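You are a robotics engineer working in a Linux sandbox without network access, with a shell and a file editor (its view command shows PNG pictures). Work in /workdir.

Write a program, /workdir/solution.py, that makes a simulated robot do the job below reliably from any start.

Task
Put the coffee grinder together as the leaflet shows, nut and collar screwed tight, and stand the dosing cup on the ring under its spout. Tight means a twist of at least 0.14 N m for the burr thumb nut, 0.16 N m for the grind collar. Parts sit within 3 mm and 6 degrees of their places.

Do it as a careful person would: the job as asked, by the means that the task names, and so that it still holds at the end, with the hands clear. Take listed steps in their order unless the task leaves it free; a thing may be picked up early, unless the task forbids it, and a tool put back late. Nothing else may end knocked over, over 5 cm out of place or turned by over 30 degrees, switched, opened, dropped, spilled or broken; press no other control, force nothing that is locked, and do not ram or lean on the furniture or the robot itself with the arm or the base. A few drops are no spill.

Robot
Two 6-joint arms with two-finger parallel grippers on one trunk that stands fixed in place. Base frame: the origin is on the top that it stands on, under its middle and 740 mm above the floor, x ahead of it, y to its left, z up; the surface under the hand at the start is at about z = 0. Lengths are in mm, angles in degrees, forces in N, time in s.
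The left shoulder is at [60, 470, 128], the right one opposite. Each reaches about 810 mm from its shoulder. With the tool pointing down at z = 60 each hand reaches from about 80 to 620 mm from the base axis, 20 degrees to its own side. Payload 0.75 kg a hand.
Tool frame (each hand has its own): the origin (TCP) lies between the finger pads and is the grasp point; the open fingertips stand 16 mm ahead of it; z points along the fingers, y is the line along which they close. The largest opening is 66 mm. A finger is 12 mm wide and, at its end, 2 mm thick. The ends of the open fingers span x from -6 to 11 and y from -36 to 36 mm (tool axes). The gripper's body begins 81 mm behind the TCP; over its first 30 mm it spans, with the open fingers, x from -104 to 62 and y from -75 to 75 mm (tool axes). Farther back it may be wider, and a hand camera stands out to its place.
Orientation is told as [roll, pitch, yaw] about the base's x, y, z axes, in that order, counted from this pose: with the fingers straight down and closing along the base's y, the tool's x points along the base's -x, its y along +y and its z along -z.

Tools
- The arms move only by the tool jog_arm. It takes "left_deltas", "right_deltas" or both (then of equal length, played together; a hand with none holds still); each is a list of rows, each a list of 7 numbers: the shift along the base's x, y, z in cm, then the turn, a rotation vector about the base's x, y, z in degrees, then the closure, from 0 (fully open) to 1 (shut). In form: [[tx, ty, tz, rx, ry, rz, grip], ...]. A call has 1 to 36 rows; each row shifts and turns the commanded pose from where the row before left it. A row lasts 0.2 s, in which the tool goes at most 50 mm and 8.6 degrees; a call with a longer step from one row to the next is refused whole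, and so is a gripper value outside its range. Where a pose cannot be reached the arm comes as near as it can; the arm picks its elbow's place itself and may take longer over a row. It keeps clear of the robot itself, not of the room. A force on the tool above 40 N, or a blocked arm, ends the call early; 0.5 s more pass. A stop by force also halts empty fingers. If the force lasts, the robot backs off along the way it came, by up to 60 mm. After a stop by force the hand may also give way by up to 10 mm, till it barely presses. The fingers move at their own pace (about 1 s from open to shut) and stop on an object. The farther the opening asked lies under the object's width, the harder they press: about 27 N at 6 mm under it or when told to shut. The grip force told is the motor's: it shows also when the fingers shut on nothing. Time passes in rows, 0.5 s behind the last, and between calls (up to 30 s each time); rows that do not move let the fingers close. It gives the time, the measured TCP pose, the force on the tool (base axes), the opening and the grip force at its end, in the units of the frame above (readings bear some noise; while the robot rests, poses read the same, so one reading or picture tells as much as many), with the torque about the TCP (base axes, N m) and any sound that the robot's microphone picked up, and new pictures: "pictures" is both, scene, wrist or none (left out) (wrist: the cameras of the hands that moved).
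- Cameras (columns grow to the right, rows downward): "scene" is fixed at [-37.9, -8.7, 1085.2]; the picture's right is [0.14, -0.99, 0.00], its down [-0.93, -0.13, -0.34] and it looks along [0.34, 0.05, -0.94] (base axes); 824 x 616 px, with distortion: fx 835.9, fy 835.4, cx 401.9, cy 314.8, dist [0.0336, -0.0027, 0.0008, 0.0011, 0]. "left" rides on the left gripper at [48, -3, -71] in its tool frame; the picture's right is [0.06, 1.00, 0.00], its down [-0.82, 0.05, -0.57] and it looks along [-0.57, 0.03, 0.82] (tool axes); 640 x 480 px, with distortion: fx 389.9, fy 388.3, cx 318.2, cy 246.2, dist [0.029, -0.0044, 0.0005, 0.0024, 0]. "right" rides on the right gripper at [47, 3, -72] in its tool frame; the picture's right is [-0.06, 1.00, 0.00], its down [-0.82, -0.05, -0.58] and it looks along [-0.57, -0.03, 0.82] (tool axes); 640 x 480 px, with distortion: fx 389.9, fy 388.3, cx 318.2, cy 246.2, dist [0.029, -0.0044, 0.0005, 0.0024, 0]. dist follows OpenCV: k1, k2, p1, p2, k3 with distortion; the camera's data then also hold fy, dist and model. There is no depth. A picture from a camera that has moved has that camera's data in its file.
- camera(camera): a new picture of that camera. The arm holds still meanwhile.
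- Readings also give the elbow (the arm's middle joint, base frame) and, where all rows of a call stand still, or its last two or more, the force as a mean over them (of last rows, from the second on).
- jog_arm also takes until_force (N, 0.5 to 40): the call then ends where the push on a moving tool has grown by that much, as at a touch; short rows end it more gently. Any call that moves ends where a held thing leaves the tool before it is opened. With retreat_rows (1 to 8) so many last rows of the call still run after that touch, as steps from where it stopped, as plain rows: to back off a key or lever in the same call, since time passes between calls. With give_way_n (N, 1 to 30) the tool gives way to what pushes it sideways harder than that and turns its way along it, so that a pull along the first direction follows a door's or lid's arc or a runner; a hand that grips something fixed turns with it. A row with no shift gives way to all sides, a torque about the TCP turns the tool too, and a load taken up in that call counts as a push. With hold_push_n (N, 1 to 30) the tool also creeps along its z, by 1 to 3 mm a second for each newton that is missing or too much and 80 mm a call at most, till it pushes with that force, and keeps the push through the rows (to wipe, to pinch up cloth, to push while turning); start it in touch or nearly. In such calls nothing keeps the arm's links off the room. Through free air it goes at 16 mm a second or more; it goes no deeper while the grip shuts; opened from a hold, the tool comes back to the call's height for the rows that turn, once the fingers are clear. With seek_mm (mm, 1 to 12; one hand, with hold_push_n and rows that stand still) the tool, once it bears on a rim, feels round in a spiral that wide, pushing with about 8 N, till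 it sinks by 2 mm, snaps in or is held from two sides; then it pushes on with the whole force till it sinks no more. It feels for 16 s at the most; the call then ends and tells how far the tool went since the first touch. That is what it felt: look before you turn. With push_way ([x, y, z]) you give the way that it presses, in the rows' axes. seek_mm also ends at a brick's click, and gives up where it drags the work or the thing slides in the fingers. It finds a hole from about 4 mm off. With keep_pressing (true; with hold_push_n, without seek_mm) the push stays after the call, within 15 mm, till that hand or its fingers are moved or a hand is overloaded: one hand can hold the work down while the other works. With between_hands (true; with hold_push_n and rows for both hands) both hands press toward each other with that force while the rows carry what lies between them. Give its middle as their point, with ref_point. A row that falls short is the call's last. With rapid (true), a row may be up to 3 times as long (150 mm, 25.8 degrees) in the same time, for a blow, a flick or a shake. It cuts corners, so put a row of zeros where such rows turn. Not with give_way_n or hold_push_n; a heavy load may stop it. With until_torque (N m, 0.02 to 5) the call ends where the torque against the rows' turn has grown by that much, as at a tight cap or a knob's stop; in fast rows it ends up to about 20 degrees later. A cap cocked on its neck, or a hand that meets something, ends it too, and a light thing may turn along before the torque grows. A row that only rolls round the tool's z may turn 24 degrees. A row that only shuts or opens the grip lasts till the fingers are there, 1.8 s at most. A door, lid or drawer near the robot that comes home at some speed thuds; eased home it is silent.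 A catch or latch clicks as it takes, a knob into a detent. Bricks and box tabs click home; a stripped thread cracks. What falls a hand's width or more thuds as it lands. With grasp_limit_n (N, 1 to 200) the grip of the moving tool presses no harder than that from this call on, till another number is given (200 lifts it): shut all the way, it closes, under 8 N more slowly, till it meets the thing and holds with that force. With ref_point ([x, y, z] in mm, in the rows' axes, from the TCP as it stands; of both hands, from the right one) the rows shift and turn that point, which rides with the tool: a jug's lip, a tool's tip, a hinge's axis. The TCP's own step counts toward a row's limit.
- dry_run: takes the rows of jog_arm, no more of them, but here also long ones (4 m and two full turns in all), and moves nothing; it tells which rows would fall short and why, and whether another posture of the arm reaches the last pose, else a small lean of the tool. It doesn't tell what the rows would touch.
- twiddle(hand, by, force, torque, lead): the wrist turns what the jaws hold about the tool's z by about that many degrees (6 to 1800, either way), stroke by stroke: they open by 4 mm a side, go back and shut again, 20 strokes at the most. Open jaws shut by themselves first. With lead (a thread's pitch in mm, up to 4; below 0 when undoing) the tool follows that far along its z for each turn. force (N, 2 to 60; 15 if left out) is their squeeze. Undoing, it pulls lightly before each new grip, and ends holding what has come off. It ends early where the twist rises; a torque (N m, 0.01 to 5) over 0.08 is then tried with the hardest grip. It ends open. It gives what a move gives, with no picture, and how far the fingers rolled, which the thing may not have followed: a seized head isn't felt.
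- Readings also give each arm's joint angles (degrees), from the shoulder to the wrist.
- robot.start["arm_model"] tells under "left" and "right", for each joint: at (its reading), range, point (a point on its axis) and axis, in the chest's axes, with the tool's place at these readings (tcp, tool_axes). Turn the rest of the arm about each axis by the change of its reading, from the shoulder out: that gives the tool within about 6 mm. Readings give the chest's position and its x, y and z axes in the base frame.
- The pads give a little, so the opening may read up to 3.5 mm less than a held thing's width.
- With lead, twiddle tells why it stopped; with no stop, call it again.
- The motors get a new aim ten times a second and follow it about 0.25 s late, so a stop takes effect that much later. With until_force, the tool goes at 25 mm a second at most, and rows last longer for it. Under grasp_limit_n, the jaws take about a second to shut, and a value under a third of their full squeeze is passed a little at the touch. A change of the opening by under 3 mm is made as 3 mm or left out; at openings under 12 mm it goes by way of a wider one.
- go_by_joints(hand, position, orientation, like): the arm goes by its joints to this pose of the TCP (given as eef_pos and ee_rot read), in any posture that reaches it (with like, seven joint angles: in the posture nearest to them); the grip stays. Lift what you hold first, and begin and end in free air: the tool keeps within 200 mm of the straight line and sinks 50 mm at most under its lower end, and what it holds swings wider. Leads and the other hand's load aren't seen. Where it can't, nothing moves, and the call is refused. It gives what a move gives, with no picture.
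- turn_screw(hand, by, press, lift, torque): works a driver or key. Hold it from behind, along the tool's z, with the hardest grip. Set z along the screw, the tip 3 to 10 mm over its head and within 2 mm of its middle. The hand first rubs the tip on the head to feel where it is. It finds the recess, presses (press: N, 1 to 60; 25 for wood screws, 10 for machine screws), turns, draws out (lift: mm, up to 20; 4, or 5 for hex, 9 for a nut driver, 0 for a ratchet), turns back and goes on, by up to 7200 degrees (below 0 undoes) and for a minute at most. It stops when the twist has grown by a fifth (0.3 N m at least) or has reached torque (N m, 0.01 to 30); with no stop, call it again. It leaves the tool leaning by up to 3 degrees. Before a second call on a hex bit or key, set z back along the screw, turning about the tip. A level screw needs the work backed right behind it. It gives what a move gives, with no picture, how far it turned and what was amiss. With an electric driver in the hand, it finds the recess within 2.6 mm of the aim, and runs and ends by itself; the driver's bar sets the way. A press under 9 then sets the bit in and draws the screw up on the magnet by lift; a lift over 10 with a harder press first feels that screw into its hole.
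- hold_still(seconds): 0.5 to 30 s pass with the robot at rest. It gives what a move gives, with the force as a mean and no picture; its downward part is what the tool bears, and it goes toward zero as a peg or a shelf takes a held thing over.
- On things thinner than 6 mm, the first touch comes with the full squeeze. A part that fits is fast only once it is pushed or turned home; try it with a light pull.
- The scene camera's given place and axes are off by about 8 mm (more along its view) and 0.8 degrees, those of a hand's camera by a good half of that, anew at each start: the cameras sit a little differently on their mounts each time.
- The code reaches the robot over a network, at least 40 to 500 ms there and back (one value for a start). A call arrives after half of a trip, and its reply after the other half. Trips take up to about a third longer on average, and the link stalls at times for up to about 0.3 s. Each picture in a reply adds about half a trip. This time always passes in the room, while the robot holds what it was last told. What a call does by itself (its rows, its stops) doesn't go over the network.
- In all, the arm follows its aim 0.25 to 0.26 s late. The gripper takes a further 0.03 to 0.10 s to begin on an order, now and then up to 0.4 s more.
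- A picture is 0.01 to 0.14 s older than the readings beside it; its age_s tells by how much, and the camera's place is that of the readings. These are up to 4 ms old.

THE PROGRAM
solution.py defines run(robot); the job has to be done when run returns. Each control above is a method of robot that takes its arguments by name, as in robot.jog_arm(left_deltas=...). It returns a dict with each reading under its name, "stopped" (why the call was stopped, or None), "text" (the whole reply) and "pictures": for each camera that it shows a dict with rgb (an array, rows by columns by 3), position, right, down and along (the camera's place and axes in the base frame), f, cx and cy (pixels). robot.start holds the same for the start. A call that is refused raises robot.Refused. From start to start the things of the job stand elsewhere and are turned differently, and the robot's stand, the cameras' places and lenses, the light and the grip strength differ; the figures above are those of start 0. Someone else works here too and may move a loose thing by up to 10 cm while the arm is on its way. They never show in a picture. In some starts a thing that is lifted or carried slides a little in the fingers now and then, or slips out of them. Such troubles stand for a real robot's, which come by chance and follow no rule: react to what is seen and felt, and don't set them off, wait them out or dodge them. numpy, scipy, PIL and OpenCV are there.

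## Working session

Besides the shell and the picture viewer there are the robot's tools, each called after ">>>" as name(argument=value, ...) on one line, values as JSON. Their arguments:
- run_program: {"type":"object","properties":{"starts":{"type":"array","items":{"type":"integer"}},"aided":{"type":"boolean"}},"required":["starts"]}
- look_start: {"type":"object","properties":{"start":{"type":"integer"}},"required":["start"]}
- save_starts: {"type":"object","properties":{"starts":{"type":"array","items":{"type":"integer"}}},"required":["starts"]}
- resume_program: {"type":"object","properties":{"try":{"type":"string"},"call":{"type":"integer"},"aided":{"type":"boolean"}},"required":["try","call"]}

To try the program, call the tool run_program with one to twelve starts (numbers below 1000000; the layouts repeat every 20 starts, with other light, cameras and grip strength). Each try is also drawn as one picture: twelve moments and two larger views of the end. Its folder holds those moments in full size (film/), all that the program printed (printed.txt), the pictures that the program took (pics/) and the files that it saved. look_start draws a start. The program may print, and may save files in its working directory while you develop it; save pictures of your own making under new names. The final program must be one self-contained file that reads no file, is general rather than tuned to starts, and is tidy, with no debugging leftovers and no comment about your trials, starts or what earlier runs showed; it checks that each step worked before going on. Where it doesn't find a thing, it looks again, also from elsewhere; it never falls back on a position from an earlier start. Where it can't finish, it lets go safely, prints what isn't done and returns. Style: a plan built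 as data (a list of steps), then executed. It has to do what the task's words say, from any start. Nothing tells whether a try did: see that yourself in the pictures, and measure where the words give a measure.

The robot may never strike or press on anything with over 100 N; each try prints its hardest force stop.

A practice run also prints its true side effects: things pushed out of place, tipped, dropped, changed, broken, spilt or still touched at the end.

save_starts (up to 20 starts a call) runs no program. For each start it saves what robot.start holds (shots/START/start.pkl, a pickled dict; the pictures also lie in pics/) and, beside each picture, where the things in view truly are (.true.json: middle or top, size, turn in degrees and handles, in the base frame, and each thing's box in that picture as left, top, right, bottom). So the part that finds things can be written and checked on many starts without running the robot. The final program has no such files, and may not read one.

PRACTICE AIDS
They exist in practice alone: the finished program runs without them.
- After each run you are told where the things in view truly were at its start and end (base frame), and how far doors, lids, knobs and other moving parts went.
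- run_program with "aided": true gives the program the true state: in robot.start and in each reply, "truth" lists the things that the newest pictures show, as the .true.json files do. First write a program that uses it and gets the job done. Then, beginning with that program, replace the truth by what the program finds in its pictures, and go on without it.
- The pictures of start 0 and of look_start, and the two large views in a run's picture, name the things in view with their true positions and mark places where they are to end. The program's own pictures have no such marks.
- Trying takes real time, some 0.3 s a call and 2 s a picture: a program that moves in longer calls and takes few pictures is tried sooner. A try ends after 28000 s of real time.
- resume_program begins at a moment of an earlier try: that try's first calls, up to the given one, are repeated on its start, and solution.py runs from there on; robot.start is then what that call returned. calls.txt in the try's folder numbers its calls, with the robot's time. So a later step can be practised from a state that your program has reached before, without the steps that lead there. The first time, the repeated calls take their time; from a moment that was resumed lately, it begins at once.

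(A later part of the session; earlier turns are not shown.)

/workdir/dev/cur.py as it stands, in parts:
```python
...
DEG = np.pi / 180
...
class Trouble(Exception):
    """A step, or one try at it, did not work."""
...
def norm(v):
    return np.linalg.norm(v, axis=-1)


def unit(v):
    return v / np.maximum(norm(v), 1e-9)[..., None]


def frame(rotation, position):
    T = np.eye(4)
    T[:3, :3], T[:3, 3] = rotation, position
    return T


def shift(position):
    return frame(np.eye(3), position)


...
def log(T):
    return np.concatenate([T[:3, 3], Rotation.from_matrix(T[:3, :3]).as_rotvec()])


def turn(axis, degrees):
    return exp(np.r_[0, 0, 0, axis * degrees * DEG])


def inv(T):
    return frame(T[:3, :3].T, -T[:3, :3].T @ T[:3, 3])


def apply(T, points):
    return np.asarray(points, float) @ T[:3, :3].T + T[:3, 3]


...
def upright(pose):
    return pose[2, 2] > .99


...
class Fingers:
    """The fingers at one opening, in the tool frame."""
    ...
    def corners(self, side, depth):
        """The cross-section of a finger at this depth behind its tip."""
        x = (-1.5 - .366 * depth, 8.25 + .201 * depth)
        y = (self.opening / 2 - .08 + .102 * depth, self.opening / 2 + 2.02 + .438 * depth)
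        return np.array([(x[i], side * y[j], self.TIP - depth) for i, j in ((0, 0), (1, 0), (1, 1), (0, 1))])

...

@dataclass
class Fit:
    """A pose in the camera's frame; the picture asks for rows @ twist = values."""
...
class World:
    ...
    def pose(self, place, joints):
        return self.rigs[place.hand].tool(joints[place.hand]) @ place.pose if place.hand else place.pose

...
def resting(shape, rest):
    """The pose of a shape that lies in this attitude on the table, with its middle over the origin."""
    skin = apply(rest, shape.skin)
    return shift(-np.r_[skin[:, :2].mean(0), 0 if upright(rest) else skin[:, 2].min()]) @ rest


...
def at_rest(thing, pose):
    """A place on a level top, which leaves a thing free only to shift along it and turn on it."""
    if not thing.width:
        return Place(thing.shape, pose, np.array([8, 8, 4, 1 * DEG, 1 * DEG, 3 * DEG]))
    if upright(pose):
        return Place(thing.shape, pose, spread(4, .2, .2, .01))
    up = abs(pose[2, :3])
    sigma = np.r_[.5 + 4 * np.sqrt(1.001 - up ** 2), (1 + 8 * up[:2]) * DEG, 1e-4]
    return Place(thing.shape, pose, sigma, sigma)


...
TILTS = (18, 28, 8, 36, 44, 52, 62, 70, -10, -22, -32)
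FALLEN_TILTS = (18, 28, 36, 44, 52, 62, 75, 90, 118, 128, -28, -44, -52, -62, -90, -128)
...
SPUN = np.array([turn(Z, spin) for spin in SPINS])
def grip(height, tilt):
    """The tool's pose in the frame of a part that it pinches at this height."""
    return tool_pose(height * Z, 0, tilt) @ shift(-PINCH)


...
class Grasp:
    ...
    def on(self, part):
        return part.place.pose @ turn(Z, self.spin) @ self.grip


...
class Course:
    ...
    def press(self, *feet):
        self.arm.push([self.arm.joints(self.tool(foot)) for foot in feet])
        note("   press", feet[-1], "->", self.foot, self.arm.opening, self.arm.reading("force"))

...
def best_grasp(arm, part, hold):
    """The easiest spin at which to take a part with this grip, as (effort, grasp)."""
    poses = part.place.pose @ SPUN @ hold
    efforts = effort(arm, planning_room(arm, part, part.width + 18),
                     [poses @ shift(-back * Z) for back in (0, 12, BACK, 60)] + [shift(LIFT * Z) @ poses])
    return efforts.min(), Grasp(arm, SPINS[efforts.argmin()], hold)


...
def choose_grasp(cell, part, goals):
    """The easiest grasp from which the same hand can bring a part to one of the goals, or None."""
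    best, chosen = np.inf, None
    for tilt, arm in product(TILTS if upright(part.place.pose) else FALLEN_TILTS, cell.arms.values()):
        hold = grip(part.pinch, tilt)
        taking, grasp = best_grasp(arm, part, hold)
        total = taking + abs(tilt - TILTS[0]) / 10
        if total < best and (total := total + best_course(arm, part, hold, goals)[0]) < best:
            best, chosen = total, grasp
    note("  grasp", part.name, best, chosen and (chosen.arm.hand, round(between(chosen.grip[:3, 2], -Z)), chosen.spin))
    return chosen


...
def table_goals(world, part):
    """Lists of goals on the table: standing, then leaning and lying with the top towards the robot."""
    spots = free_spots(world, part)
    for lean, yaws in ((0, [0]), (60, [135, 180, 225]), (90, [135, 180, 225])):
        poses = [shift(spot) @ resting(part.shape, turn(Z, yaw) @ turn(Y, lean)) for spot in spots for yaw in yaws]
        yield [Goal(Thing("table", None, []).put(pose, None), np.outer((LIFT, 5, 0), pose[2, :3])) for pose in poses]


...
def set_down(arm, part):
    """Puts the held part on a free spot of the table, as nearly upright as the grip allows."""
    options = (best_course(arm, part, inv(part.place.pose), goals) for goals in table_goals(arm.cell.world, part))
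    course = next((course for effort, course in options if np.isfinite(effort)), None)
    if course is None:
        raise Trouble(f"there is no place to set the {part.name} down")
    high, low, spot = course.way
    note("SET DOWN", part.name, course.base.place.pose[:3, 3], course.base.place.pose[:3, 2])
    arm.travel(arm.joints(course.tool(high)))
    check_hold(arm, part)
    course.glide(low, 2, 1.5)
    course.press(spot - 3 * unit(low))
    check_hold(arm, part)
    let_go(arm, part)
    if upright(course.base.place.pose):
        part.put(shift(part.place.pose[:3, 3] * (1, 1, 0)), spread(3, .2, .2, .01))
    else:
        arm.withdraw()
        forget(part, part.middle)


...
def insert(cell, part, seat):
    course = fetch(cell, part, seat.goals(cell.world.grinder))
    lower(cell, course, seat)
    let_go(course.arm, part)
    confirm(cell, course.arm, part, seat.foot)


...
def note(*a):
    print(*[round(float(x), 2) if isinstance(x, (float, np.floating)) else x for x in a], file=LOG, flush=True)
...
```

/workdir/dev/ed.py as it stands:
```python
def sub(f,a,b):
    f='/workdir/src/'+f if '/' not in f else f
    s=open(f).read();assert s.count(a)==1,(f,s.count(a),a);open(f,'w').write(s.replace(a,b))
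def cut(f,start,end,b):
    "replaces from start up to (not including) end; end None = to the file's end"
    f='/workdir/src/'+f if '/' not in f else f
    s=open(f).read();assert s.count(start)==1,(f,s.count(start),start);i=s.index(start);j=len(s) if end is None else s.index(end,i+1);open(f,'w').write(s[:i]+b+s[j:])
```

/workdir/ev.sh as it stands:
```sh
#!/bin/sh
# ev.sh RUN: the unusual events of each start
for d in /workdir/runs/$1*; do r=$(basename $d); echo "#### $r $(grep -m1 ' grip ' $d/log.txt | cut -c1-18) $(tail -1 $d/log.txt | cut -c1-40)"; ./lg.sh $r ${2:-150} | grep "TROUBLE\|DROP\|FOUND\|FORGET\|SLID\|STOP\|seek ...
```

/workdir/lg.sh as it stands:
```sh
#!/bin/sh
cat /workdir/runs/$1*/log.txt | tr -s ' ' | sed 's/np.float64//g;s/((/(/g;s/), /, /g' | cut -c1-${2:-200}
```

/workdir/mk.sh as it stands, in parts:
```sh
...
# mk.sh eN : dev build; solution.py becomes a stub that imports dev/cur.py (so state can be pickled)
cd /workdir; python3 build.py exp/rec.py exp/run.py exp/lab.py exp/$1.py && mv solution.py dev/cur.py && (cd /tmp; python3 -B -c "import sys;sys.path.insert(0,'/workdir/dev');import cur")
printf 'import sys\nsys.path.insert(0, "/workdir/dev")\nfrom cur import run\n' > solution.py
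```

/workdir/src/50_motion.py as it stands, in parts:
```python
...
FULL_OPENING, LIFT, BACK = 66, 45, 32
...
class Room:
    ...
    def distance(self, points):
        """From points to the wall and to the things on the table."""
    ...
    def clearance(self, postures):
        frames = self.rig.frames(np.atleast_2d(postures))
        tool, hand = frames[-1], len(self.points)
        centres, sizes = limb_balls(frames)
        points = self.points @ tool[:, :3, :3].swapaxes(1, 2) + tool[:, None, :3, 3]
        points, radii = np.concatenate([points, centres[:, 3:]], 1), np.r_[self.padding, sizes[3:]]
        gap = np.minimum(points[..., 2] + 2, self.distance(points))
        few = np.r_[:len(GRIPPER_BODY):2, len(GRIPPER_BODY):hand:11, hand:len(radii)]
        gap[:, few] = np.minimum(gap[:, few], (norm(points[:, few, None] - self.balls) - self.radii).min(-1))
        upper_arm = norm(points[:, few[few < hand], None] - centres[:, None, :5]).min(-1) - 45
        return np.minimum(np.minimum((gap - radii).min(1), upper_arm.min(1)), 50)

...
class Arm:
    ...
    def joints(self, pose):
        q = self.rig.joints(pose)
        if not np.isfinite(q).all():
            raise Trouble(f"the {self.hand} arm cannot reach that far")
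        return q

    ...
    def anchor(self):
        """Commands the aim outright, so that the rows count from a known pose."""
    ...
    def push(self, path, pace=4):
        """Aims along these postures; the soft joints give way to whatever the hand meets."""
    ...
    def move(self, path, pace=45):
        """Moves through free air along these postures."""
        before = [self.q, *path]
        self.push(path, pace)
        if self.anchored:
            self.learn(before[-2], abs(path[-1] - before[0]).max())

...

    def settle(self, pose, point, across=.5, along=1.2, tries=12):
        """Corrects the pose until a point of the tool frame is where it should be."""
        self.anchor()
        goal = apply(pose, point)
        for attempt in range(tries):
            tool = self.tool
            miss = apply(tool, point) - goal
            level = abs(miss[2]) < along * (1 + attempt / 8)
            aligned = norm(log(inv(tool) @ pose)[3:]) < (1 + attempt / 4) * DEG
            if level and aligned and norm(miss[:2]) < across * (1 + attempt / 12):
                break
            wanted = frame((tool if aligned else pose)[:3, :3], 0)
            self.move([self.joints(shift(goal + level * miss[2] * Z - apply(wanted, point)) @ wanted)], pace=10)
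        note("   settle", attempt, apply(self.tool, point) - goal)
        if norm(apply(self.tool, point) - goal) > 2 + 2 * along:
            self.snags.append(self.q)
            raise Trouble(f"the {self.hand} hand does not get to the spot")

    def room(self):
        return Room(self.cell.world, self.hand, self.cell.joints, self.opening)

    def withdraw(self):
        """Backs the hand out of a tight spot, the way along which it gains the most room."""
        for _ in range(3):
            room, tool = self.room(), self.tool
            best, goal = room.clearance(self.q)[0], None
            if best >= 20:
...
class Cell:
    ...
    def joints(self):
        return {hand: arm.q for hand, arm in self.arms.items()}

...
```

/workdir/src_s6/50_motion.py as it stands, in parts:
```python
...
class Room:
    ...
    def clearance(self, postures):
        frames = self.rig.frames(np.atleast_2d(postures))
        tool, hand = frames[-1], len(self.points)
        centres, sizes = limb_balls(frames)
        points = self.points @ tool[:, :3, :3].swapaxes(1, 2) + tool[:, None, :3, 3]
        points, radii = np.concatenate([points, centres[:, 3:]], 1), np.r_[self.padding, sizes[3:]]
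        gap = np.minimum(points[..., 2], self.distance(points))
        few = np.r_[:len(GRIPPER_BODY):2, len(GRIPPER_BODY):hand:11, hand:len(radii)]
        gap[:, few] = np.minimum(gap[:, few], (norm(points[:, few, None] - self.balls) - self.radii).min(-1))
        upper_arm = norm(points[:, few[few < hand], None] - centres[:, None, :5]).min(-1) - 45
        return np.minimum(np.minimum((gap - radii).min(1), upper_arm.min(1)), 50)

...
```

```bash
cd /workdir; cp -r src src_s7; cat > /tmp/e1.py <<'E'
import sys;sys.path.insert(0,'/workdir/dev')
from ed import *
sub('50_motion.py','np.minimum(points[..., 2] + 2, self.distance(points))','np.minimum(points[..., 2], self.distance(points))')
cut('50_motion.py','    def settle(','    def room(self)','''    def settle(self, pose, point, across=.5, along=1.2, tries=12):
        """Corrects the pose until a point of the tool frame is where it should be, or something is in the way."""
        self.anchor()
        goal, lag, in_vain = apply(pose, point), self.lag.copy(), 0
        for attempt in range(tries):
            tool = self.tool
            miss = apply(tool, point) - goal
            level = abs(miss[2]) < along * (1 + attempt / 8)
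            aligned = norm(log(inv(tool) @ pose)[3:]) < (1 + attempt / 4) * DEG
            if level and aligned and norm(miss[:2]) < across * (1 + attempt / 12):
                break
            if in_vain > 6.5:
                note("   BLOCKED", miss)
                self.lag = lag
                self.push([self.q])
                break
            wanted = frame((tool if aligned else pose)[:3, :3], 0)
            self.move([self.joints(shift(goal + level * miss[2] * Z - apply(wanted, point)) @ wanted)], pace=10)
            moved = norm(apply(self.tool, point) - apply(tool, point))
            in_vain = in_vain + norm(miss) if moved < .35 * norm(miss) else 0
        note("   settle", attempt, apply(self.tool, point) - goal)
        if norm(apply(self.tool, point) - goal) > 2 + 2 * along:
            self.snags.append(self.q)
            raise Trouble(f"the {self.hand} hand does not get to the spot")

''')
sub('55_finding.py','0 if upright(rest) else skin[:, 2].min()]','0 if upright(rest) else skin[:, 2].min() - .6]')
sub('55_finding.py','''    sigma = np.r_[.5 + 4 * np.sqrt(1.001 - up ** 2), (1 + 8 * up[:2]) * DEG, 1e-4]
''','''    sigma = np.r_[.1 + 4 * np.sqrt(1.0001 - up ** 2), (.3 + 8 * up[:2]) * DEG, 1e-4]
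''')
sub('60_planning.py','''@dataclass
class Goal:''','''def off_table(poses):
    """Raises tool poses a little where the fingertips would graze the table."""
    tips = np.vstack([Fingers(20).corners(side, 0) for side in (1, -1)])
    lowest = (poses[..., 2, :3] @ tips.T).min(-1) + poses[..., 2, 3]
    return poses + np.multiply.outer(np.clip(1.3 - lowest, 0, 2.2), shift(Z) - np.eye(4))


@dataclass
class Goal:''')
sub('60_planning.py','return part.place.pose @ turn(Z, self.spin) @ self.grip','return off_table(part.place.pose @ turn(Z, self.spin) @ self.grip)')
sub('60_planning.py','    poses = part.place.pose @ SPUN @ hold\n','    poses = off_table(part.place.pose @ SPUN @ hold)\n')
sub('60_planning.py','''    for tilt, arm in product(TILTS if upright(part.place.pose) else FALLEN_TILTS, cell.arms.values()):
        hold = grip(part.pinch, tilt)
''','''    tilts, height = (TILTS, part.pinch) if upright(part.place.pose) else (FALLEN_TILTS, part.pinch + 2)
    for tilt, arm in product(tilts, cell.arms.values()):
        hold = grip(height, tilt)
''')
sub('60_planning.py','np.outer((LIFT, 5, 0), pose[2, :3])','np.outer((LIFT, 6, 1.5), pose[2, :3])')
sub('70_skills.py','course.press(spot - 3 * unit(low))','course.press(spot - 4 * unit(low))')
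E
python3 /tmp/e1.py; ./mk.sh all; cp dev/cur.py dev/cur34.py
```

```text
(no output)
```

>>> run_program(starts=[66,67,68,69,71,72,73,76,77,78,79], aided=true)

```text
start 66: the program ran to its end; ended at 2672 s after 1546 calls; force stops 0; side effects: none; picture: runs/034_start66/film.png
truly, at the start (base frame, mm): coffee grinder middle [326.0, -40.0, 85.0], turned -120.0 degrees; burr spring middle [453.0, 124.0, 13.0], turned 81.0 degrees; burr spring middle [411.0, 427.0, 13.0], turned 166.0 degrees; burr spring middle [497.0, 199.0, 13.0], turned -37.0 degrees; cone burr middle [171.0, 366.0, 17.0], turned 7.0 degrees; ring burr middle [272.0, 285.0, 15.0], turned -17.0 degrees; bean hopper middle [210.0, -383.0, 34.0], turned 22.0 degrees; hopper lid middle [220.0, -270.0, 14.0], turned 27.0 degrees; dosing cup middle [547.0, -11.0, 29.0], turned 143.0 degrees; burr thumb nut middle [244.0, 159.0, 8.0], turned -89.0 degrees; grind collar middle [527.0, -135.0, 26.0], turned 174.0 degrees; spring block middle [420.0, 225.0, 8.0], turned -90.0 degrees; grinder leaflet middle [644.0, 327.0, 133.0], turned -86.0 degrees
truly, at the end (base frame, mm): coffee grinder middle [326.0, -40.0, 85.0], turned -120.0 degrees; dosing cup middle [548.0, -9.0, 29.0], turned 143.0 degrees; grind collar middle [350.0, -54.0, 163.0], turned -171.0 degrees; spring block middle [420.0, 225.0, 8.0], turned -90.0 degrees
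Not done stand the cup on the ring under the spout the cup is nowhere to be seen

start 67: the program ran to its end; ended at 1774 s after 932 calls; force stops 0; side effects: none; picture: runs/034_start67/film.png
truly, at the start (base frame, mm): coffee grinder middle [236.0, 122.0, 85.0], turned -83.0 degrees; burr spring middle [351.0, 1.0, 13.0], turned 18.0 degrees; burr spring middle [263.0, 412.0, 13.0], turned -123.0 degrees; burr spring middle [74.0, 186.0, 13.0], turned 146.0 degrees; cone burr middle [403.0, 187.0, 17.0], turned -165.0 degrees; ring burr middle [255.0, 509.0, 15.0], turned 93.0 degrees; bean hopper middle [296.0, -283.0, 34.0], turned -1.0 degrees; hopper lid middle [390.0, -142.0, 14.0], turned 74.0 degrees; dosing cup middle [459.0, 21.0, 29.0], turned 126.0 degrees; burr thumb nut middle [232.0, 295.0, 8.0], turned 71.0 degrees; grind collar middle [274.0, -130.0, 26.0], turned -81.0 degrees; spring block middle [320.0, 325.0, 8.0], turned -90.0 degrees; grinder leaflet middle [555.0, 370.0, 133.0], turned -91.0 degrees
truly, at the end (base frame, mm): coffee grinder middle [236.0, 122.0, 85.0], turned -83.0 degrees; bean hopper middle [264.0, 126.0, 211.0], turned 114.0 degrees; hopper lid middle [264.0, 126.0, 252.0], turned 164.0 degrees; dosing cup middle [172.0, 113.0, 39.0], turned 92.0 degrees; grind collar middle [264.0, 126.0, 163.0], turned -64.0 degrees; spring block middle [320.0, 325.0, 8.0], turned -90.0 degrees; grinder leaflet middle [555.0, 370.0, 133.0], turned -91.0 degrees
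done

start 68: the program ran to its end; ended at 1811 s after 907 calls; force stops 0; side effects: none; picture: runs/034_start68/film.png
truly, at the start (base frame, mm): coffee grinder middle [281.0, 126.0, 85.0], turned -99.0 degrees; burr spring middle [131.0, 157.0, 13.0], turned -73.0 degrees; burr spring middle [420.0, 255.0, 13.0], turned 22.0 degrees; burr spring middle [245.0, 251.0, 13.0], turned 69.0 degrees; cone burr middle [455.0, 39.0, 17.0], turned 112.0 degrees; ring burr middle [219.0, 335.0, 15.0], turned 49.0 degrees; bean hopper middle [473.0, -166.0, 34.0], turned -17.0 degrees; hopper lid middle [192.0, -186.0, 14.0], turned -132.0 degrees; dosing cup middle [336.0, -13.0, 29.0], turned 95.0 degrees; burr thumb nut middle [310.0, -83.0, 8.0], turned 39.0 degrees; grind collar middle [335.0, -178.0, 26.0], turned 108.0 degrees; spring block middle [370.0, 325.0, 8.0], turned -90.0 degrees; grinder leaflet middle [592.0, 385.0, 133.0], turned -88.0 degrees
truly, at the end (base frame, mm): coffee grinder middle [279.0, 137.0, 85.0], turned -104.0 degrees; bean hopper middle [307.0, 130.0, 211.0], turned -37.0 degrees; hopper lid middle [307.0, 131.0, 252.0], turned -106.0 degrees; dosing cup middle [215.0, 152.0, 39.0], turned 52.0 degrees; grind collar middle [306.0, 130.0, 163.0], turned 119.0 degrees; spring block middle [370.0, 325.0, 8.0], turned -90.0 degrees; grinder leaflet middle [592.0, 385.0, 133.0], turned -88.0 degrees
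done

start 69: the program ran to its end; ended at 1876 s after 907 calls; force stops 0; side effects: none; picture: runs/034_start69/film.png
truly, at the start (base frame, mm): coffee grinder middle [235.0, -11.0, 85.0], turned 95.0 degrees; burr spring middle [112.0, 265.0, 13.0], turned 3.0 degrees; burr spring middle [265.0, 232.0, 13.0], turned 158.0 degrees; burr spring middle [189.0, 134.0, 13.0], turned 52.0 degrees; cone burr middle [331.0, 399.0, 17.0], turned 170.0 degrees; ring burr middle [238.0, 317.0, 15.0], turned 59.0 degrees; bean hopper middle [233.0, -412.0, 34.0], turned 39.0 degrees; hopper lid middle [171.0, -186.0, 14.0], turned 61.0 degrees; dosing cup middle [-2.0, -136.0, 29.0], turned -59.0 degrees; burr thumb nut middle [243.0, 142.0, 8.0], turned 48.0 degrees; grind collar middle [318.0, -165.0, 26.0], turned -167.0 degrees; spring block middle [320.0, 225.0, 8.0], turned -90.0 degrees; grinder leaflet middle [517.0, 329.0, 133.0], turned -94.0 degrees
truly, at the end (base frame, mm): coffee grinder middle [235.0, -11.0, 85.0], turned 95.0 degrees; bean hopper middle [207.0, -14.0, 211.0], turned 92.0 degrees; hopper lid middle [207.0, -14.0, 252.0], turned 65.0 degrees; dosing cup middle [302.0, -3.0, 39.0], turned -8.0 degrees; grind collar middle [207.0, -14.0, 163.0], turned -140.0 degrees; spring block middle [320.0, 225.0, 8.0], turned -90.0 degrees; grinder leaflet middle [517.0, 329.0, 133.0], turned -94.0 degrees
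done

start 71: the program ran to its end; ended at 1836 s after 912 calls; force stops 0; side effects: none; picture: runs/034_start71/film.png
truly, at the start (base frame, mm): coffee grinder middle [325.0, 116.0, 85.0], turned 92.0 degrees; burr spring middle [180.0, 73.0, 13.0], turned 104.0 degrees; burr spring middle [297.0, 227.0, 13.0], turned 58.0 degrees; burr spring middle [447.0, 217.0, 13.0], turned -178.0 degrees; cone burr middle [193.0, 280.0, 17.0], turned 106.0 degrees; ring burr middle [290.0, 296.0, 15.0], turned 128.0 degrees; bean hopper middle [444.0, -182.0, 34.0], turned -28.0 degrees; hopper lid middle [503.0, 40.0, 14.0], turned -49.0 degrees; dosing cup middle [170.0, -30.0, 29.0], turned -53.0 degrees; burr thumb nut middle [59.0, 298.0, 8.0], turned 11.0 degrees; grind collar middle [330.0, -195.0, 26.0], turned 98.0 degrees; spring block middle [370.0, 275.0, 8.0], turned -90.0 degrees; grinder leaflet middle [606.0, 360.0, 133.0], turned -92.0 degrees
truly, at the end (base frame, mm): coffee grinder middle [326.0, 117.0, 85.0], turned 92.0 degrees; dosing cup middle [392.0, 119.0, 39.0], turned 179.0 degrees; grind collar middle [298.0, 117.0, 163.0], turned 111.0 degrees; spring block middle [370.0, 275.0, 8.0], turned -90.0 degrees; grinder leaflet middle [606.0, 360.0, 133.0], turned -92.0 degrees
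done

start 72: the program ran to its end; ended at 1641 s after 895 calls; force stops 0; side effects: none; picture: runs/034_start72/film.png
truly, at the start (base frame, mm): coffee grinder middle [232.0, 35.0, 85.0], turned -90.0 degrees; burr spring middle [384.0, 141.0, 13.0], turned -1.0 degrees; burr spring middle [428.0, 269.0, 13.0], turned -61.0 degrees; burr spring middle [415.0, 374.0, 13.0], turned -26.0 degrees; cone burr middle [67.0, 40.0, 17.0], turned 175.0 degrees; ring burr middle [217.0, 256.0, 15.0], turned 62.0 degrees; bean hopper middle [169.0, -86.0, 34.0], turned 112.0 degrees; hopper lid middle [476.0, 7.0, 14.0], turned -7.0 degrees; dosing cup middle [251.0, -265.0, 29.0], turned 35.0 degrees; burr thumb nut middle [39.0, 147.0, 8.0], turned 78.0 degrees; grind collar middle [444.0, -263.0, 26.0], turned -76.0 degrees; spring block middle [320.0, 275.0, 8.0], turned -90.0 degrees; grinder leaflet middle [554.0, 324.0, 133.0], turned -92.0 degrees
truly, at the end (base frame, mm): coffee grinder middle [232.0, 35.0, 85.0], turned -90.0 degrees; bean hopper middle [260.0, 35.0, 211.0], turned 140.0 degrees; hopper lid middle [260.0, 36.0, 252.0], turned -25.0 degrees; dosing cup middle [167.0, 36.0, 39.0], turned -11.0 degrees; grind collar middle [260.0, 35.0, 163.0], turned -97.0 degrees; spring block middle [320.0, 275.0, 8.0], turned -90.0 degrees; grinder leaflet middle [554.0, 324.0, 133.0], turned -92.0 degrees
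done

start 73: the program ran to its end; ended at 1764 s after 925 calls; force stops 1, the hardest at 40 N; side effects: none; picture: runs/034_start73/film.png
truly, at the start (base frame, mm): coffee grinder middle [502.0, -21.0, 85.0], turned 72.0 degrees; burr spring middle [326.0, 189.0, 13.0], turned -24.0 degrees; burr spring middle [236.0, 234.0, 13.0], turned -171.0 degrees; burr spring middle [254.0, 299.0, 13.0], turned -171.0 degrees; cone burr middle [434.0, 367.0, 17.0], turned 132.0 degrees; ring burr middle [266.0, 133.0, 15.0], turned 13.0 degrees; bean hopper middle [453.0, -193.0, 34.0], turned -118.0 degrees; hopper lid middle [423.0, -311.0, 14.0], turned -2.0 degrees; dosing cup middle [279.0, -88.0, 29.0], turned 111.0 degrees; burr thumb nut middle [352.0, 4.0, 8.0], turned 164.0 degrees; spring block middle [420.0, 225.0, 8.0], turned -90.0 degrees; grinder leaflet middle [650.0, 307.0, 133.0], turned -94.0 degrees
truly, at the end (base frame, mm): coffee grinder middle [502.0, -21.0, 85.0], turned 72.0 degrees; bean hopper middle [475.0, -13.0, 211.0], turned -60.0 degrees; hopper lid middle [475.0, -13.0, 252.0], turned 88.0 degrees; dosing cup middle [564.0, -41.0, 39.0], turned 83.0 degrees; grind collar middle [475.0, -12.0, 163.0], turned -7.0 degrees; spring block middle [420.0, 225.0, 8.0], turned -90.0 degrees
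done

start 76: the program ran to its end; ended at 1680 s after 887 calls; force stops 0; side effects: none; picture: runs/034_start76/film.png
truly, at the start (base frame, mm): coffee grinder middle [219.0, 111.0, 85.0], turned -18.0 degrees; burr spring middle [400.0, -85.0, 13.0], turned 1.0 degrees; burr spring middle [385.0, 198.0, 13.0], turned -22.0 degrees; burr spring middle [493.0, 114.0, 13.0], turned -2.0 degrees; cone burr middle [243.0, -110.0, 17.0], turned -8.0 degrees; ring burr middle [394.0, 362.0, 15.0], turned 177.0 degrees; bean hopper middle [120.0, -278.0, 34.0], turned -48.0 degrees; hopper lid middle [633.0, -78.0, 14.0], turned 100.0 degrees; dosing cup middle [419.0, -151.0, 29.0], turned 102.0 degrees; burr thumb nut middle [453.0, 14.0, 8.0], turned 44.0 degrees; grind collar middle [395.0, -283.0, 26.0], turned 30.0 degrees; spring block middle [420.0, 225.0, 8.0], turned -90.0 degrees
truly, at the end (base frame, mm): coffee grinder middle [215.0, 110.0, 85.0], turned -21.0 degrees; bean hopper middle [226.0, 136.0, 211.0], turned 53.0 degrees; hopper lid middle [226.0, 135.0, 252.0], turned 140.0 degrees; dosing cup middle [194.0, 50.0, 39.0], turned 134.0 degrees; grind collar middle [225.0, 136.0, 163.0], turned 165.0 degrees; spring block middle [420.0, 225.0, 8.0], turned -90.0 degrees; grinder leaflet middle [584.0, 385.0, 133.0], turned -97.0 degrees
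done

start 77: the program ran to its end; ended at 1711 s after 927 calls; force stops 0; side effects: none; picture: runs/034_start77/film.png
truly, at the start (base frame, mm): coffee grinder middle [433.0, -40.0, 85.0], turned 12.0 degrees; burr spring middle [357.0, 222.0, 13.0], turned 0.0 degrees; burr spring middle [466.0, 166.0, 13.0], turned -117.0 degrees; burr spring middle [264.0, 103.0, 13.0], turned 127.0 degrees; cone burr middle [388.0, 332.0, 17.0], turned 73.0 degrees; ring burr middle [252.0, 418.0, 15.0], turned 48.0 degrees; bean hopper middle [366.0, -218.0, 34.0], turned -133.0 degrees; hopper lid middle [253.0, -57.0, 14.0], turned 5.0 degrees; dosing cup middle [603.0, -169.0, 29.0], turned -115.0 degrees; burr thumb nut middle [311.0, 198.0, 8.0], turned 145.0 degrees; grind collar middle [373.0, -345.0, 26.0], turned -94.0 degrees; spring block middle [420.0, 225.0, 8.0], turned -90.0 degrees
truly, at the end (base frame, mm): coffee grinder middle [433.0, -41.0, 85.0], turned 12.0 degrees; bean hopper middle [428.0, -14.0, 211.0], turned -122.0 degrees; hopper lid middle [428.0, -14.0, 252.0], turned 58.0 degrees; dosing cup middle [448.0, -105.0, 39.0], turned -48.0 degrees; grind collar middle [427.0, -14.0, 163.0], turned -109.0 degrees; spring block middle [420.0, 225.0, 8.0], turned -90.0 degrees
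done

start 78: the program ran to its end; ended at 1503 s after 886 calls; force stops 0; side effects: none; picture: runs/034_start78/film.png
truly, at the start (base frame, mm): coffee grinder middle [244.0, 27.0, 85.0], turned 95.0 degrees; burr spring middle [501.0, 349.0, 13.0], turned 27.0 degrees; burr spring middle [311.0, 249.0, 13.0], turned 88.0 degrees; burr spring middle [363.0, 333.0, 13.0], turned -38.0 degrees; cone burr middle [166.0, 280.0, 17.0], turned 132.0 degrees; ring burr middle [238.0, 490.0, 15.0], turned -25.0 degrees; bean hopper middle [477.0, -161.0, 34.0], turned 46.0 degrees; hopper lid middle [239.0, -226.0, 14.0], turned 96.0 degrees; dosing cup middle [432.0, 118.0, 29.0], turned -37.0 degrees; burr thumb nut middle [477.0, 253.0, 8.0], turned -108.0 degrees; grind collar middle [477.0, -2.0, 26.0], turned -45.0 degrees; spring block middle [420.0, 325.0, 8.0], turned -90.0 degrees; grinder leaflet middle [644.0, 367.0, 133.0], turned -94.0 degrees
truly, at the end (base frame, mm): coffee grinder middle [244.0, 28.0, 85.0], turned 95.0 degrees; bean hopper middle [216.0, 25.0, 211.0], turned 84.0 degrees; hopper lid middle [216.0, 25.0, 252.0], turned 119.0 degrees; dosing cup middle [309.0, 33.0, 39.0], turned -158.0 degrees; grind collar middle [216.0, 25.0, 163.0], turned -65.0 degrees; spring block middle [420.0, 325.0, 8.0], turned -90.0 degrees
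done

start 79: the program ran to its end; ended at 1870 s after 902 calls; force stops 0; side effects: none; picture: runs/034_start79/film.png
truly, at the start (base frame, mm): coffee grinder middle [282.0, 87.0, 85.0], turned -85.0 degrees; burr spring middle [345.0, 356.0, 13.0], turned -30.0 degrees; burr spring middle [418.0, 136.0, 13.0], turned 121.0 degrees; burr spring middle [423.0, 92.0, 13.0], turned 87.0 degrees; cone burr middle [242.0, 415.0, 17.0], turned 30.0 degrees; ring burr middle [315.0, 272.0, 15.0], turned 82.0 degrees; bean hopper middle [501.0, -270.0, 34.0], turned -131.0 degrees; hopper lid middle [356.0, -147.0, 14.0], turned -33.0 degrees; dosing cup middle [242.0, -89.0, 29.0], turned 118.0 degrees; burr thumb nut middle [495.0, 185.0, 8.0], turned -71.0 degrees; grind collar middle [492.0, -70.0, 26.0], turned -176.0 degrees; spring block middle [420.0, 275.0, 8.0], turned -90.0 degrees; grinder leaflet middle [643.0, 305.0, 133.0], turned -88.0 degrees
truly, at the end (base frame, mm): coffee grinder middle [282.0, 87.0, 85.0], turned -85.0 degrees; bean hopper middle [310.0, 89.0, 211.0], turned -149.0 degrees; hopper lid middle [310.0, 88.0, 252.0], turned -79.0 degrees; dosing cup middle [217.0, 81.0, 39.0], turned 68.0 degrees; grind collar middle [310.0, 89.0, 163.0], turned -172.0 degrees; spring block middle [420.0, 275.0, 8.0], turned -90.0 degrees
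done
```

```bash
cd /workdir; ./ev.sh 034 120 | grep -v "STROKE" | cut -c1-130
```

```text
#### 034_start66   grip 8.7 25.7 T: real 2528.91 calls 1546
 BITE [0. 0.01 0.01 0.14 0.12 0.06 0.16 0.11 0.07]
 BITE [0.15 0.13 0.09 0.11 0.18 0.15]
 STOP right stopped in row 6 (right hand): the held thing left the tool; the commanded pose is now the measured one ["ri
TROUBLE the right arm stopped: stopped in row 6 (right hand): the held thing left the tool; the commanded pose is now th
 FORGET collar [ 527.81 -133.69 79.96]
 FOUND collar [ 524.86 -135.55 25.91] [0. 0.01 1. ] T: inG true [-16.9 192.2 26. ] est [-16.6 193.1 24.6] tilt 0 yaw 175
 SLID collar [ 0.8 0.15 -3.4 4.6 ] 0.63 0.17
 SLID collar [-0.1 0.05 -0. 1.8 ] 0.79 0.47
 SLID collar [ 0.1 0. -0.1 -1.4] 0.7 0.58
 BITE [0.2 0.3]
 BITE [0.25 0.62]
 SLID hopper [ 0.3 -0.05 -1.4 -0.4 ] 0.22 -0.04
 STOP left stopped in row 6 (left hand): the held thing left the tool; the commanded pose is now the measured one ["left
TROUBLE the left arm stopped: stopped in row 6 (left hand): the held thing left the tool; the commanded pose is now the 
 FORGET cup [549.68 -10.5 90.58]
TROUBLE the cup is nowhere to be seen
TROUBLE the cup is nowhere to be seen
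TROUBLE the cup is nowhere to be seen
TROUBLE the cup is nowhere to be seen
TROUBLE the cup is nowhere to be seen
TROUBLE the cup is nowhere to be seen
TROUBLE the cup is nowhere to be seen
#### 034_start67   grip 8.7 20.8 T: real 1941.46 calls 932
SET DOWN spring 3 [195. -15. 0.] [0. 0. 1.]
 SLID spring 3 [ 0.2 0.05 0.2 -3.2 ] 0.31 0.2
 SLID thumb nut [ 0.3 0. -2.5 -1.2] 0.44 0.03
 BITE [ 0.07 0.01 0.04 0.07 0.14 0.1 0.08 -0.01 0.18]
 BITE [0.02 0.09 0.07 0.14 0.16 0.04 0.07 0.04 0.12]
 SLID collar [-0.1 0.15 -0.5 -0.2 ] 0.45 0.26
 BITE [0.23 0.27]
 BITE [0.28 0.52]
 SLID hopper [0. 0. 0. 0.8] 0.7 0.43
 moved [ 3.7 -1.46 0. -0. -0. -0.09]
 moved [-0.29 -0.19 0. -0. -0. 0.02]
 SLID cup [ 0.3 -0.05 -0.3 -1.2 ] 0.64 0.36
#### 034_start68   grip 8.6 33.6 T: real 1988.77 calls 907
 BITE [0.03 0.03 0. 0. 0.04 0.12 0.19 0.27 0.23]
 BITE [0.18 0.17 0.15 0.21]
 SLID collar [ 0.1 0.2 -0.4 -2.4] 0.47 0.24
 moved [-3.94 -2.04 -0. -0. -0. -2.73]
 BITE [0.27 0.58]
 BITE [0.64]
 SLID hopper [-0.2 0.05 0.3 0.4 ] 0.64 0.46
 moved [-1.03 -0.36 0. -0. 0. -0.49]
 SLID cup [-0. -0.05 0.3 0.4 ] 0.77 0.6
#### 034_start69   grip 8.6 32.8 T: real 2003.71 calls 907
 BITE [ 0.02 -0.02 0.01 0.01 0.1 0.12 0.12 0.26 0.17]
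 BITE [0.11 0.12 0.16 0.25 0.2 ]
 SLID collar [ 0.2 0.1 -0.5 -0.2] 0.55 0.43
 BITE [0.24 0.37]
 BITE [0.6]
 STOP left None ["left hand out of reach, approached as far as the arm can: row 10 (row 10: the arm can't take that pose
TROUBLE the left arm stopped: out of reach
 STOP left None ["left hand out of reach, approached as far as the arm can: row 10 (row 10: the arm can't take that pose
TROUBLE the left arm stopped: out of reach
 moved [ 0.39 0.2 0. -0. 0. -0.01]
 SLID cup [0.1 0.1 0.1 0.4] 0.73 0.5
 SLID cup [ 0.3 0.05 -0.1 1.2 ] 0.73 0.16
#### 034_start71   grip 8.7 29.7 T: real 1984.39 calls 912
 SLID spring 2 [-0.4 0.1 0.7 0.8] 0.51 0.4
 BITE [-0.02 -0.03 -0.03 0.14 0.07 0.15 0.18 0.16 0.1 ]
 BITE [0.09 0.05 0.04 0.1 0.12 0.13 0.11 0.14]
 FORGET ring burr [286.6 295.04 14.77]
TROUBLE the ring burr is not where it was
 FOUND ring burr [316.8 386.32 14.94] [0. 0. 1.] T: inG true [271. -34.5 15. ] est [270.7 -33.3 14.5] tilt 0 yaw 128.0
 moved [ 1.58 -1.7 -0. 0. -0. 0.4 ]
 BITE [0.22 0.27]
 BITE [0.28 0.81]
 STOP left None ["left hand out of reach, approached as far as the arm can: row 1 (row 1: the arm can't take that pose f
 SLID hopper [0.1 0.05 0.1 0.4 ] 0.76 0.62
 SLID cup [-0. -0.05 -0. -0.6 ] 0.86 0.63
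 SLID cup [ 0.5 -0.05 -0.2 0.8 ] 0.72 0.56
 SLID cup [ 0. -0.05 0.2 0.8 ] 0.78 0.55
#### 034_start72   grip 8.6 33.0 T: real 1820.31 calls 895
 SLID spring 1 [ 0.2 0. -1.1 1.4] 0.62 0.01
 SLID spring 2 [-0. 0. 0.4 0. ] 0.55 0.39
 SLID spring 3 [-0.5 0.05 -1.2 0.8 ] 0.56 -0.22
 SLID thumb nut [-0. -0.15 -0.6 -1.4 ] 0.42 0.21
 BITE [-0.03 0.03 0.04 0.03 0. 0.06 0.16 0.16 0.25]
 BITE [0.14 0.05 0.2 0.26 0.23]
 BITE [0.23 0.32]
 BITE [0.45]
 moved [ 0.45 0.1 -0. 0. -0. 0.04]
 SLID lid [-0.2 0.1 -0.7 0.6] 0.49 0.15
 SLID cup [-0.1 0.15 -0.2 -0.8 ] 0.7 0.38
 moved [ 0.95 -0.55 0. -0. 0. -0.76]
 SLID cup [ 0.5 -0.25 0. 0.4 ] 0.63 0.38
#### 034_start73   grip 8.4 28.8 T: real 1960.5 calls 925
SET DOWN spring 1 [ 135. -105. 0.] [0. 0. 1.]
SET DOWN spring 2 [120. 150. 0.] [0. 0. 1.]
 SLID spring 2 [ 0.3 0. 0.3 -4. ] 0.58 0.47
SET DOWN spring 3 [ 135. -105. 0.] [0. 0. 1.]
 SLID thumb nut [-1.1 0.4 -0.7 5.2] 0.41 0.11
 STOP right stopped in row 4 (right hand): the force on the tool passed its limit at 40 N (the readings are from after t
TROUBLE the right arm stopped: stopped in row 4 (right hand): the force on the tool passed its limit at 40 N (the readin
 SLID thumb nut [-0.1 0.2 -0.6 0. ] 0.85 0.26
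 BITE [0.01 0.01 0.1 0.18 0.11 0.06 0.1 0.13 0.1 ]
 BITE [-0.01 0.13 0.03 0.07 0.13 0.19 0.23]
 SLID ring burr [-0.1 0. 0.1 1.2] 0.58 0.47
 SLID collar [ 0.3 0.65 -1.3 0. ] 0.52 -0.02
 SLID collar [ 0. -0.05 -0.2 2.4 ] 0.84 0.19
 SLID collar [ 0.5 -0.25 0.1 -2. ] 0.59 -0.16
 BITE [0.21 0.28]
 BITE [0.28 0.4 ]
 FORGET lid [ 417.79 -315.68 14.04]
TROUBLE the lid is not where it was
 FOUND lid [ 434.25 -267.73 14.09] [ 0. -0. 1.] T: inG true [-249.6 -43.9 14. ] est [-250. -43.1 13.8] tilt 0 yaw -2.0
 SLID cup [-0.5 0. -0.4 0.8] 0.56 0.45
 SLID cup [ 2.9 0. 0.8 -0.8] 0.51 0.17
 moved [ 0.39 -0.37 0. -0. -0. -0.13]
 SLID cup [-0.1 0. 0.1 0.4] 0.8 0.65
#### 034_start76   grip 8.5 32.8 T: real 1848.3 calls 887
 SLID spring 1 [ 0.2 -0.15 0.2 0.4 ] 0.57 0.41
 SLID spring 1 [-0.1 0. -0.1 1.8] 0.77 0.56
 SLID thumb nut [ 0.1 0.05 -4.4 -0.4 ] 0.43 -0.06
 BITE [-0.03 -0. 0.05 0.17 0.16 0.06 0.09 0.2 0.18]
 BITE [ 0.09 -0. 0.09 0.13 0.17 0.18 0.14]
 SLID collar [ 0.1 0. -0.3 2. ] 0.75 0.03
 SLID collar [-0.1 -0.15 -0. 0.8 ] 0.69 0.49
 BITE [0.21 0.3 ]
 BITE [0.28 0.24]
 SLID lid [ 1.3 0.1 -0.2 -1.2] 0.45 0.34
 moved [-0.31 -0.01 -0. -0. 0. 1.28]
 SLID cup [-0.1 -0.05 0.2 0.8 ] 0.69 0.5
#### 034_start77   grip 8.8 25.7 T: real 1998.45 calls 927
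 SLID thumb nut [-0.1 0.45 -0.1 -1. ] 0.35 0.24
 BITE [0.12 0.11 0.04 0.04 0.07 0.1 0.05 0.07 0.11]
 BITE [0.02 0.08 0.14 0.1 0.14 0.12 0.03 0.03 0.07]
 SLID collar [ 1.2 0.2 -0.8 2.4] 0.28 -0.03
 SLID collar [ 0.1 -0.1 -0.1 -1.2] 0.66 0.39
 BITE [0.22 0.41]
 BITE [0.23 0.5 ]
#### 034_start78   grip 8.4 32.8 T: real 1673.39 calls 886
 SLID spring 3 [-0.1 0. -0.1 1.8] 0.74 0.56
 SLID thumb nut [ 0.3 -0.35 0. 3.6 ] 0.46 0.3
 SLID thumb nut [ 0.7 0.45 -1.3 -2.8 ] 0.27 0.09
 BITE [ 0. 0.01 -0.05 -0.05 0.05 0.22 0.28 0.15 0.13]
 BITE [0.25 0.25 0.19]
 BITE [0.23 0.27]
 BITE [0.28 0.99]
 STOP left None ["left hand out of reach, approached as far as the arm can: row 10 (row 10: the arm can't take that pose
TROUBLE the left arm stopped: out of reach
 SLID cup [0.2 0.05 0.1 1.2 ] 0.68 0.21
#### 034_start79   grip 8.5 31.7 T: real 2008.48 calls 902
 SLID spring 1 [-0. -0.05 0.1 3. ] 0.57 0.44
 SLID spring 2 [-0.1 -0.3 0.9 2. ] 0.4 0.23
 SLID spring 2 [-0. 0.05 -0.1 2. ] 0.79 0.62
 SLID spring 3 [-0.1 0.05 -0.3 0. ] 0.44 0.34
 FORGET cone burr [234.88 412.6 17.11]
TROUBLE the cone burr is not where it was
 FOUND cone burr [275.32 361.3 17.12] [0. 0. 1.] T: inG true [-275.9 -4.9 17. ] est [-275.7 -1.3 16.3] tilt 0 yaw 29.0
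 SLID cone burr [-0.1 0.1 0.2 1.6] 0.43 0.29
 BITE [-0.03 -0.01 0.01 0.06 0.17 0.2 0.13 0.1 0.26]
 BITE [0.18 0.09 0.08 0.13 0.19 0.25]
 SLID collar [ 0. 0.05 -0.4 0. ] 0.64 0.48
 BITE [0.22 0.26]
 BITE [0.55]
 moved [ 1.5 -0.75 -0. 0. 0. -3. ]
 SLID lid [ 2.9 0.05 -1.9 3.4 ] 0.39 0.16
 SLID lid [-0.1 0.05 0.5 -0.8 ] 0.82 0.57
 moved [ 3.64 0.21 -0. -0. 0. 1.09]
 moved [ 0.24 -0.94 -0. -0. -0. -0.52]
 SLID cup [-0.3 0.15 -0.1 -0.8 ] 0.62 0.27
```

```bash
cd /workdir; ./lg.sh 034_start66 170 | sed -n '/== stand the cup/,$p' | head -70; ls runs/034_start66/pics | tail -3; grep -n "" runs/034_start66/calls.txt | sed -n '925,960p' | cut -c1-150
```

```text
== stand the cup on the ring under the spout t 1552.0
 grasp cup 7.01 ('left', 36, np.int64(320))
 follow left cup [(0.75, 4.2, 120, (0.76, 4.1, 120)]
 same [-0.08 0.12 0.06 0.18 0.15 0. ]
 follow left cup [(0.75, 3.5, 120, (0.67, 3.5, 119)]
 same [0.01 0.05 0.06 0.15 0.15 0. ]
 follow left cup [(0.65, 3.4, 105, (0.5, 2.5, 105)]
 same [-0.06 0.04 0.03 0.17 0.12 0. ]
 follow left cup [(0.64, 1.8, 104, (0.6, 0.9, 103)]
 same [ 0.09 -0.01 0.02 -0.01 0.09 0. ]
 settle 2 [-0.05 0.63 -1.01]
 grip 51.9 15.0 T: inG true [-137. 148.3 30. ] est [-136.8 147.8 28. ] tilt 0 yaw 143.0
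 STOP left stopped in row 6 (left hand): the held thing left the tool; the commanded pose is now the measured one ["left joints allow a turn about the tool's z of: [160.0
TROUBLE the left arm stopped: stopped in row 6 (left hand): the held thing left the tool; the commanded pose is now the measured one
== stand the cup on the ring under the spout t 1582.0
 FORGET cup [549.68 -10.5 90.58]
 cup 0.62 [ 712.8 -638.12 58.3 ] [ 0. -0. -1.] 0.18 [0.17 0.2 0.23]
 cup 0.59 [ 751.55 -631.33 0. ] [0. 0. 1.] 0.2 [0.2 0.23 0.25]
 cup 0.49 [ 767.96 -625.39 58.3 ] [ 0. -0. -1.] 0.18 [0.19 0.18 0.2 ]
 cup 0.45 [ 686.21 -642.65 0. ] [0. 0. 1.] 0.35 [0.47]
 cup 0.44 [ 635.86 -653.39 58.3 ] [ 0. 0. -1.] 0.29 [0.37]
 cup 0.42 [ 573.63 -651.13 58.3 ] [ 0. 0. -1.] 0.12 [0.15]
 cup 0.4 [ 601.91 -644.34 0. ] [0. 0. 1.] 0.34 [0.45]
 cup 0.37 [ 534.03 -644.34 0. ] [0. 0. 1.] 0.14 [0.18]
 cup 0.38 [794.73 562.64 26.69] [-0.09 1. -0. ] 0.27 [0.56]
 cup 0.38 [776.47 616.85 26.69] [ 0.14 -0.99 -0. ] 0.24 [0.39]
 cup 0.33 [ 777.7 -478.21 26.69] [-0.06 -1. -0. ] 0.16 [0.19]
 cup 0.31 [ 771.97 -391.91 26.69] [ 0.97 -0.23 -0. ] 0.08 [0.09 0.08]
 cup 0.3 [ 776.51 -173.8 26.69] [-0.03 -1. -0. ] 0.23 [0.2 0.14 0.24 0.35 0.4 ]
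 cup 0.29 [ 792.15 -390.33 26.69] [-0.26 0.97 -0. ] 0.2 [0.19 0.2 0.18 0.34]
 cup 0.28 [ 786.99 -227.53 26.69] [-0.2 0.98 -0. ] 0.23 [0.19 0.16 0.26 0.35 0.33]
 cup 0.26 [ 788.72 -301.73 26.69] [-0.23 0.97 -0. ] 0.22 [0.19 0.15 0.2 0.3 0.44]
 cup 0.37 [546.19 -8.17 58.3 ] [ 0. 0. -1.] 0.7 [0.7 0.72 0.76 0.73 0.72]
 cup 0.34 [546.19 -7.6 0. ] [0. 0. 1.] 0.71 [0.71 0.74 0.76 0.73 0.73]
 cup 0.33 [ 777.42 -202.98 26.69] [-0.06 -1. -0. ] 0.22 [0.2 0.2 0.41]
 cup 0.31 [ 789.53 -310.98 26.69] [-0.2 0.98 -0. ] 0.21 [0.18 0.21 0.34]
 cup 0.3 [ 777.05 -339.49 26.69] [ 0.13 -0.99 -0. ] 0.19 [0.17 0.23 0.23]
 cup 0.29 [644.99 123.04 26.69] [ 0.99 -0.13 -0. ] 0.5 [0.57 0.61]
 cup 0.29 [ 775.25 -267.36 26.69] [ 0.19 -0.98 -0. ] 0.17 [0.17 0.16 0.23]
 cup 0.28 [ 771.19 -350.6 26.69] [ 0.97 -0.24 -0. ] 0.1 [0.09 0.11 0.12]
 cup 0.37 [546.19 -8.17 58.3 ] [ 0. 0. -1.] 0.59 [0.7 0.72 0.77 0.73 0.72]
 cup 0.34 [546.19 -7.6 0. ] [0. 0. 1.] 0.59 [0.71 0.74 0.76 0.73 0.73]
 cup 0.33 [ 777.98 -202.98 26.69] [-0.06 -1. -0. ] 0.22 [0.2 0.2 0.43]
 cup 0.3 [ 792.12 -305.69 26.69] [-0.23 0.97 -0. ] 0.21 [0.19 0.19 0.34]
 cup 0.3 [ 777.05 -339.49 26.69] [ 0.13 -0.99 -0. ] 0.19 [0.17 0.23 0.2 ]
 cup 0.29 [650.21 125.64 26.69] [ 0.99 -0.16 -0. ] 0.5 [0.57 0.62]
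 cup 0.29 [ 776.15 -268.05 26.69] [ 0.16 -0.99 -0. ] 0.18 [0.17 0.15 0.31]
 cup 0.28 [ 769.97 -354.92 26.69] [ 0.98 -0.18 -0. ] 0.09 [0.08 0.11 0.1 ]
 cup 0.37 [546.19 -8.17 58.3 ] [ 0. 0. -1.] 0.47 [0.7 0.72 0.77 0.73 0.72]
 cup 0.33 [ 777.98 -202.98 26.69] [-0.06 -1. -0. ] 0.22 [0.19 0.21 0.44]
 cup 0.33 [546.19 -7.6 0. ] [0. 0. 1.] 0.47 [0.7 0.74 0.76 0.73 0.73]
 cup 0.3 [ 792.12 -305.69 26.69] [-0.23 0.97 -0. ] 0.21 [0.19 0.19 0.34]
 cup 0.3 [ 777.05 -339.49 26.69] [ 0.13 -0.99 -0. ] 0.18 [0.17 0.23 0.18]
 cup 0.29 [650.21 125.64 26.69] [ 0.99 -0.16 -0. ] 0.5 [0.57 0.62]
 cup 0.29 [ 776.15 -268.05 26.69] [ 0.16 -0.99 -0. ] 0.18 [0.17 0.15 0.31]
 cup 0.28 [ 771.19 -350.6 26.69] [ 0.97 -0.24 -0. ] 0.1 [0.09 0.11 0.12]
TROUBLE the cup is nowhere to be seen
== stand the cup on the ring under the spout t 1735.2
 cup 0.57 [ 735.15 -653.39 58.3 ] [ 0. 0. -1.] 0.2 [0.23 0.2 0.24]
 cup 0.54 [ 752.4 -643.78 0. ] [0. 0. 1.] 0.25 [0.33 0.19 0.37]
 cup 0.45 [ 272.09 -636.99 58.3 ] [ 0. -0. -1.] 0.08 [0.12]
 cup 0.43 [ 324.7 -635.29 0. ] [0. 0. 1.] 0.14 [0.19]
 cup 0.43 [ 352.99 -633.03 58.3 ] [ 0. 0. -1.] 0.13 [0.16]
 cup 0.4 [ 398.25 -627.37 0. ] [0. 0. 1.] 0.12 [0.17]
 cup 0.39 [ 702.32 -639.95 26.69] [ 0.97 -0.26 -0. ] 0.3 [0.28 0.3 0.42]
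 cup 0.38 [ 747.97 -615.36 26.69] [-0.88 -0.47 -0. ] 0.34 [0.33 0.45 0.36]
 cup 0.38 [788.41 560.84 26.69] [-0.04 1. -0. ] 0.24 [0.53]
 cup 0.36 [775.92 617.74 26.69] [ 0.13 -0.99 -0. ] 0.23 [0.37]
 cup 0.33 [648.21 124.62 26.69] [ 1. -0.06 -0. ] 0.5 [0.57 0.62]
 cup 0.31 [ 778.32 -473.19 26.69] [-0.09 -1. -0. ] 0.22 [0.14 0.46]
997_right.png
999_right.json
999_right.png
925:925 1506.9 s jog_arm
926:926 1508.6 s jog_arm
927:927 1509.4 s jog_arm
928:928 1511.4 s jog_arm
929:929 1512.1 s jog_arm
930:930 1513.8 s jog_arm
931:931 1514.6 s jog_arm
932:932 1517.0 s jog_arm
933:933 1517.7 s jog_arm
934:934 1521.0 s jog_arm
935:935 1521.7 s jog_arm
936:936 1526.0 s jog_arm
937:937 1526.7 s jog_arm
938:938 1530.7 s jog_arm
939:939 1532.3 s jog_arm
940:940 1533.0 s jog_arm
941:941 1535.4 s jog_arm
942:942 1536.3 s jog_arm
943:943 1537.3 s jog_arm
944:944 1538.3 s jog_arm
945:945 1539.4 s jog_arm
946:946 1540.4 s jog_arm
947:947 1541.4 s jog_arm
948:948 1542.3 s jog_arm
949:949 1543.5 s jog_arm
950:950 1544.3 s jog_arm
951:951 1545.9 s jog_arm
952:952 1547.5 s jog_arm
953:953 1549.2 s jog_arm
954:954 1551.2 s jog_arm
955:955 1552.0 s jog_arm
956:956 1562.0 s jog_arm
957:957 1565.2 s jog_arm
958:958 1565.9 s jog_arm
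959:959 1567.2 s jog_arm
960:960 1568.0 s jog_arm
```

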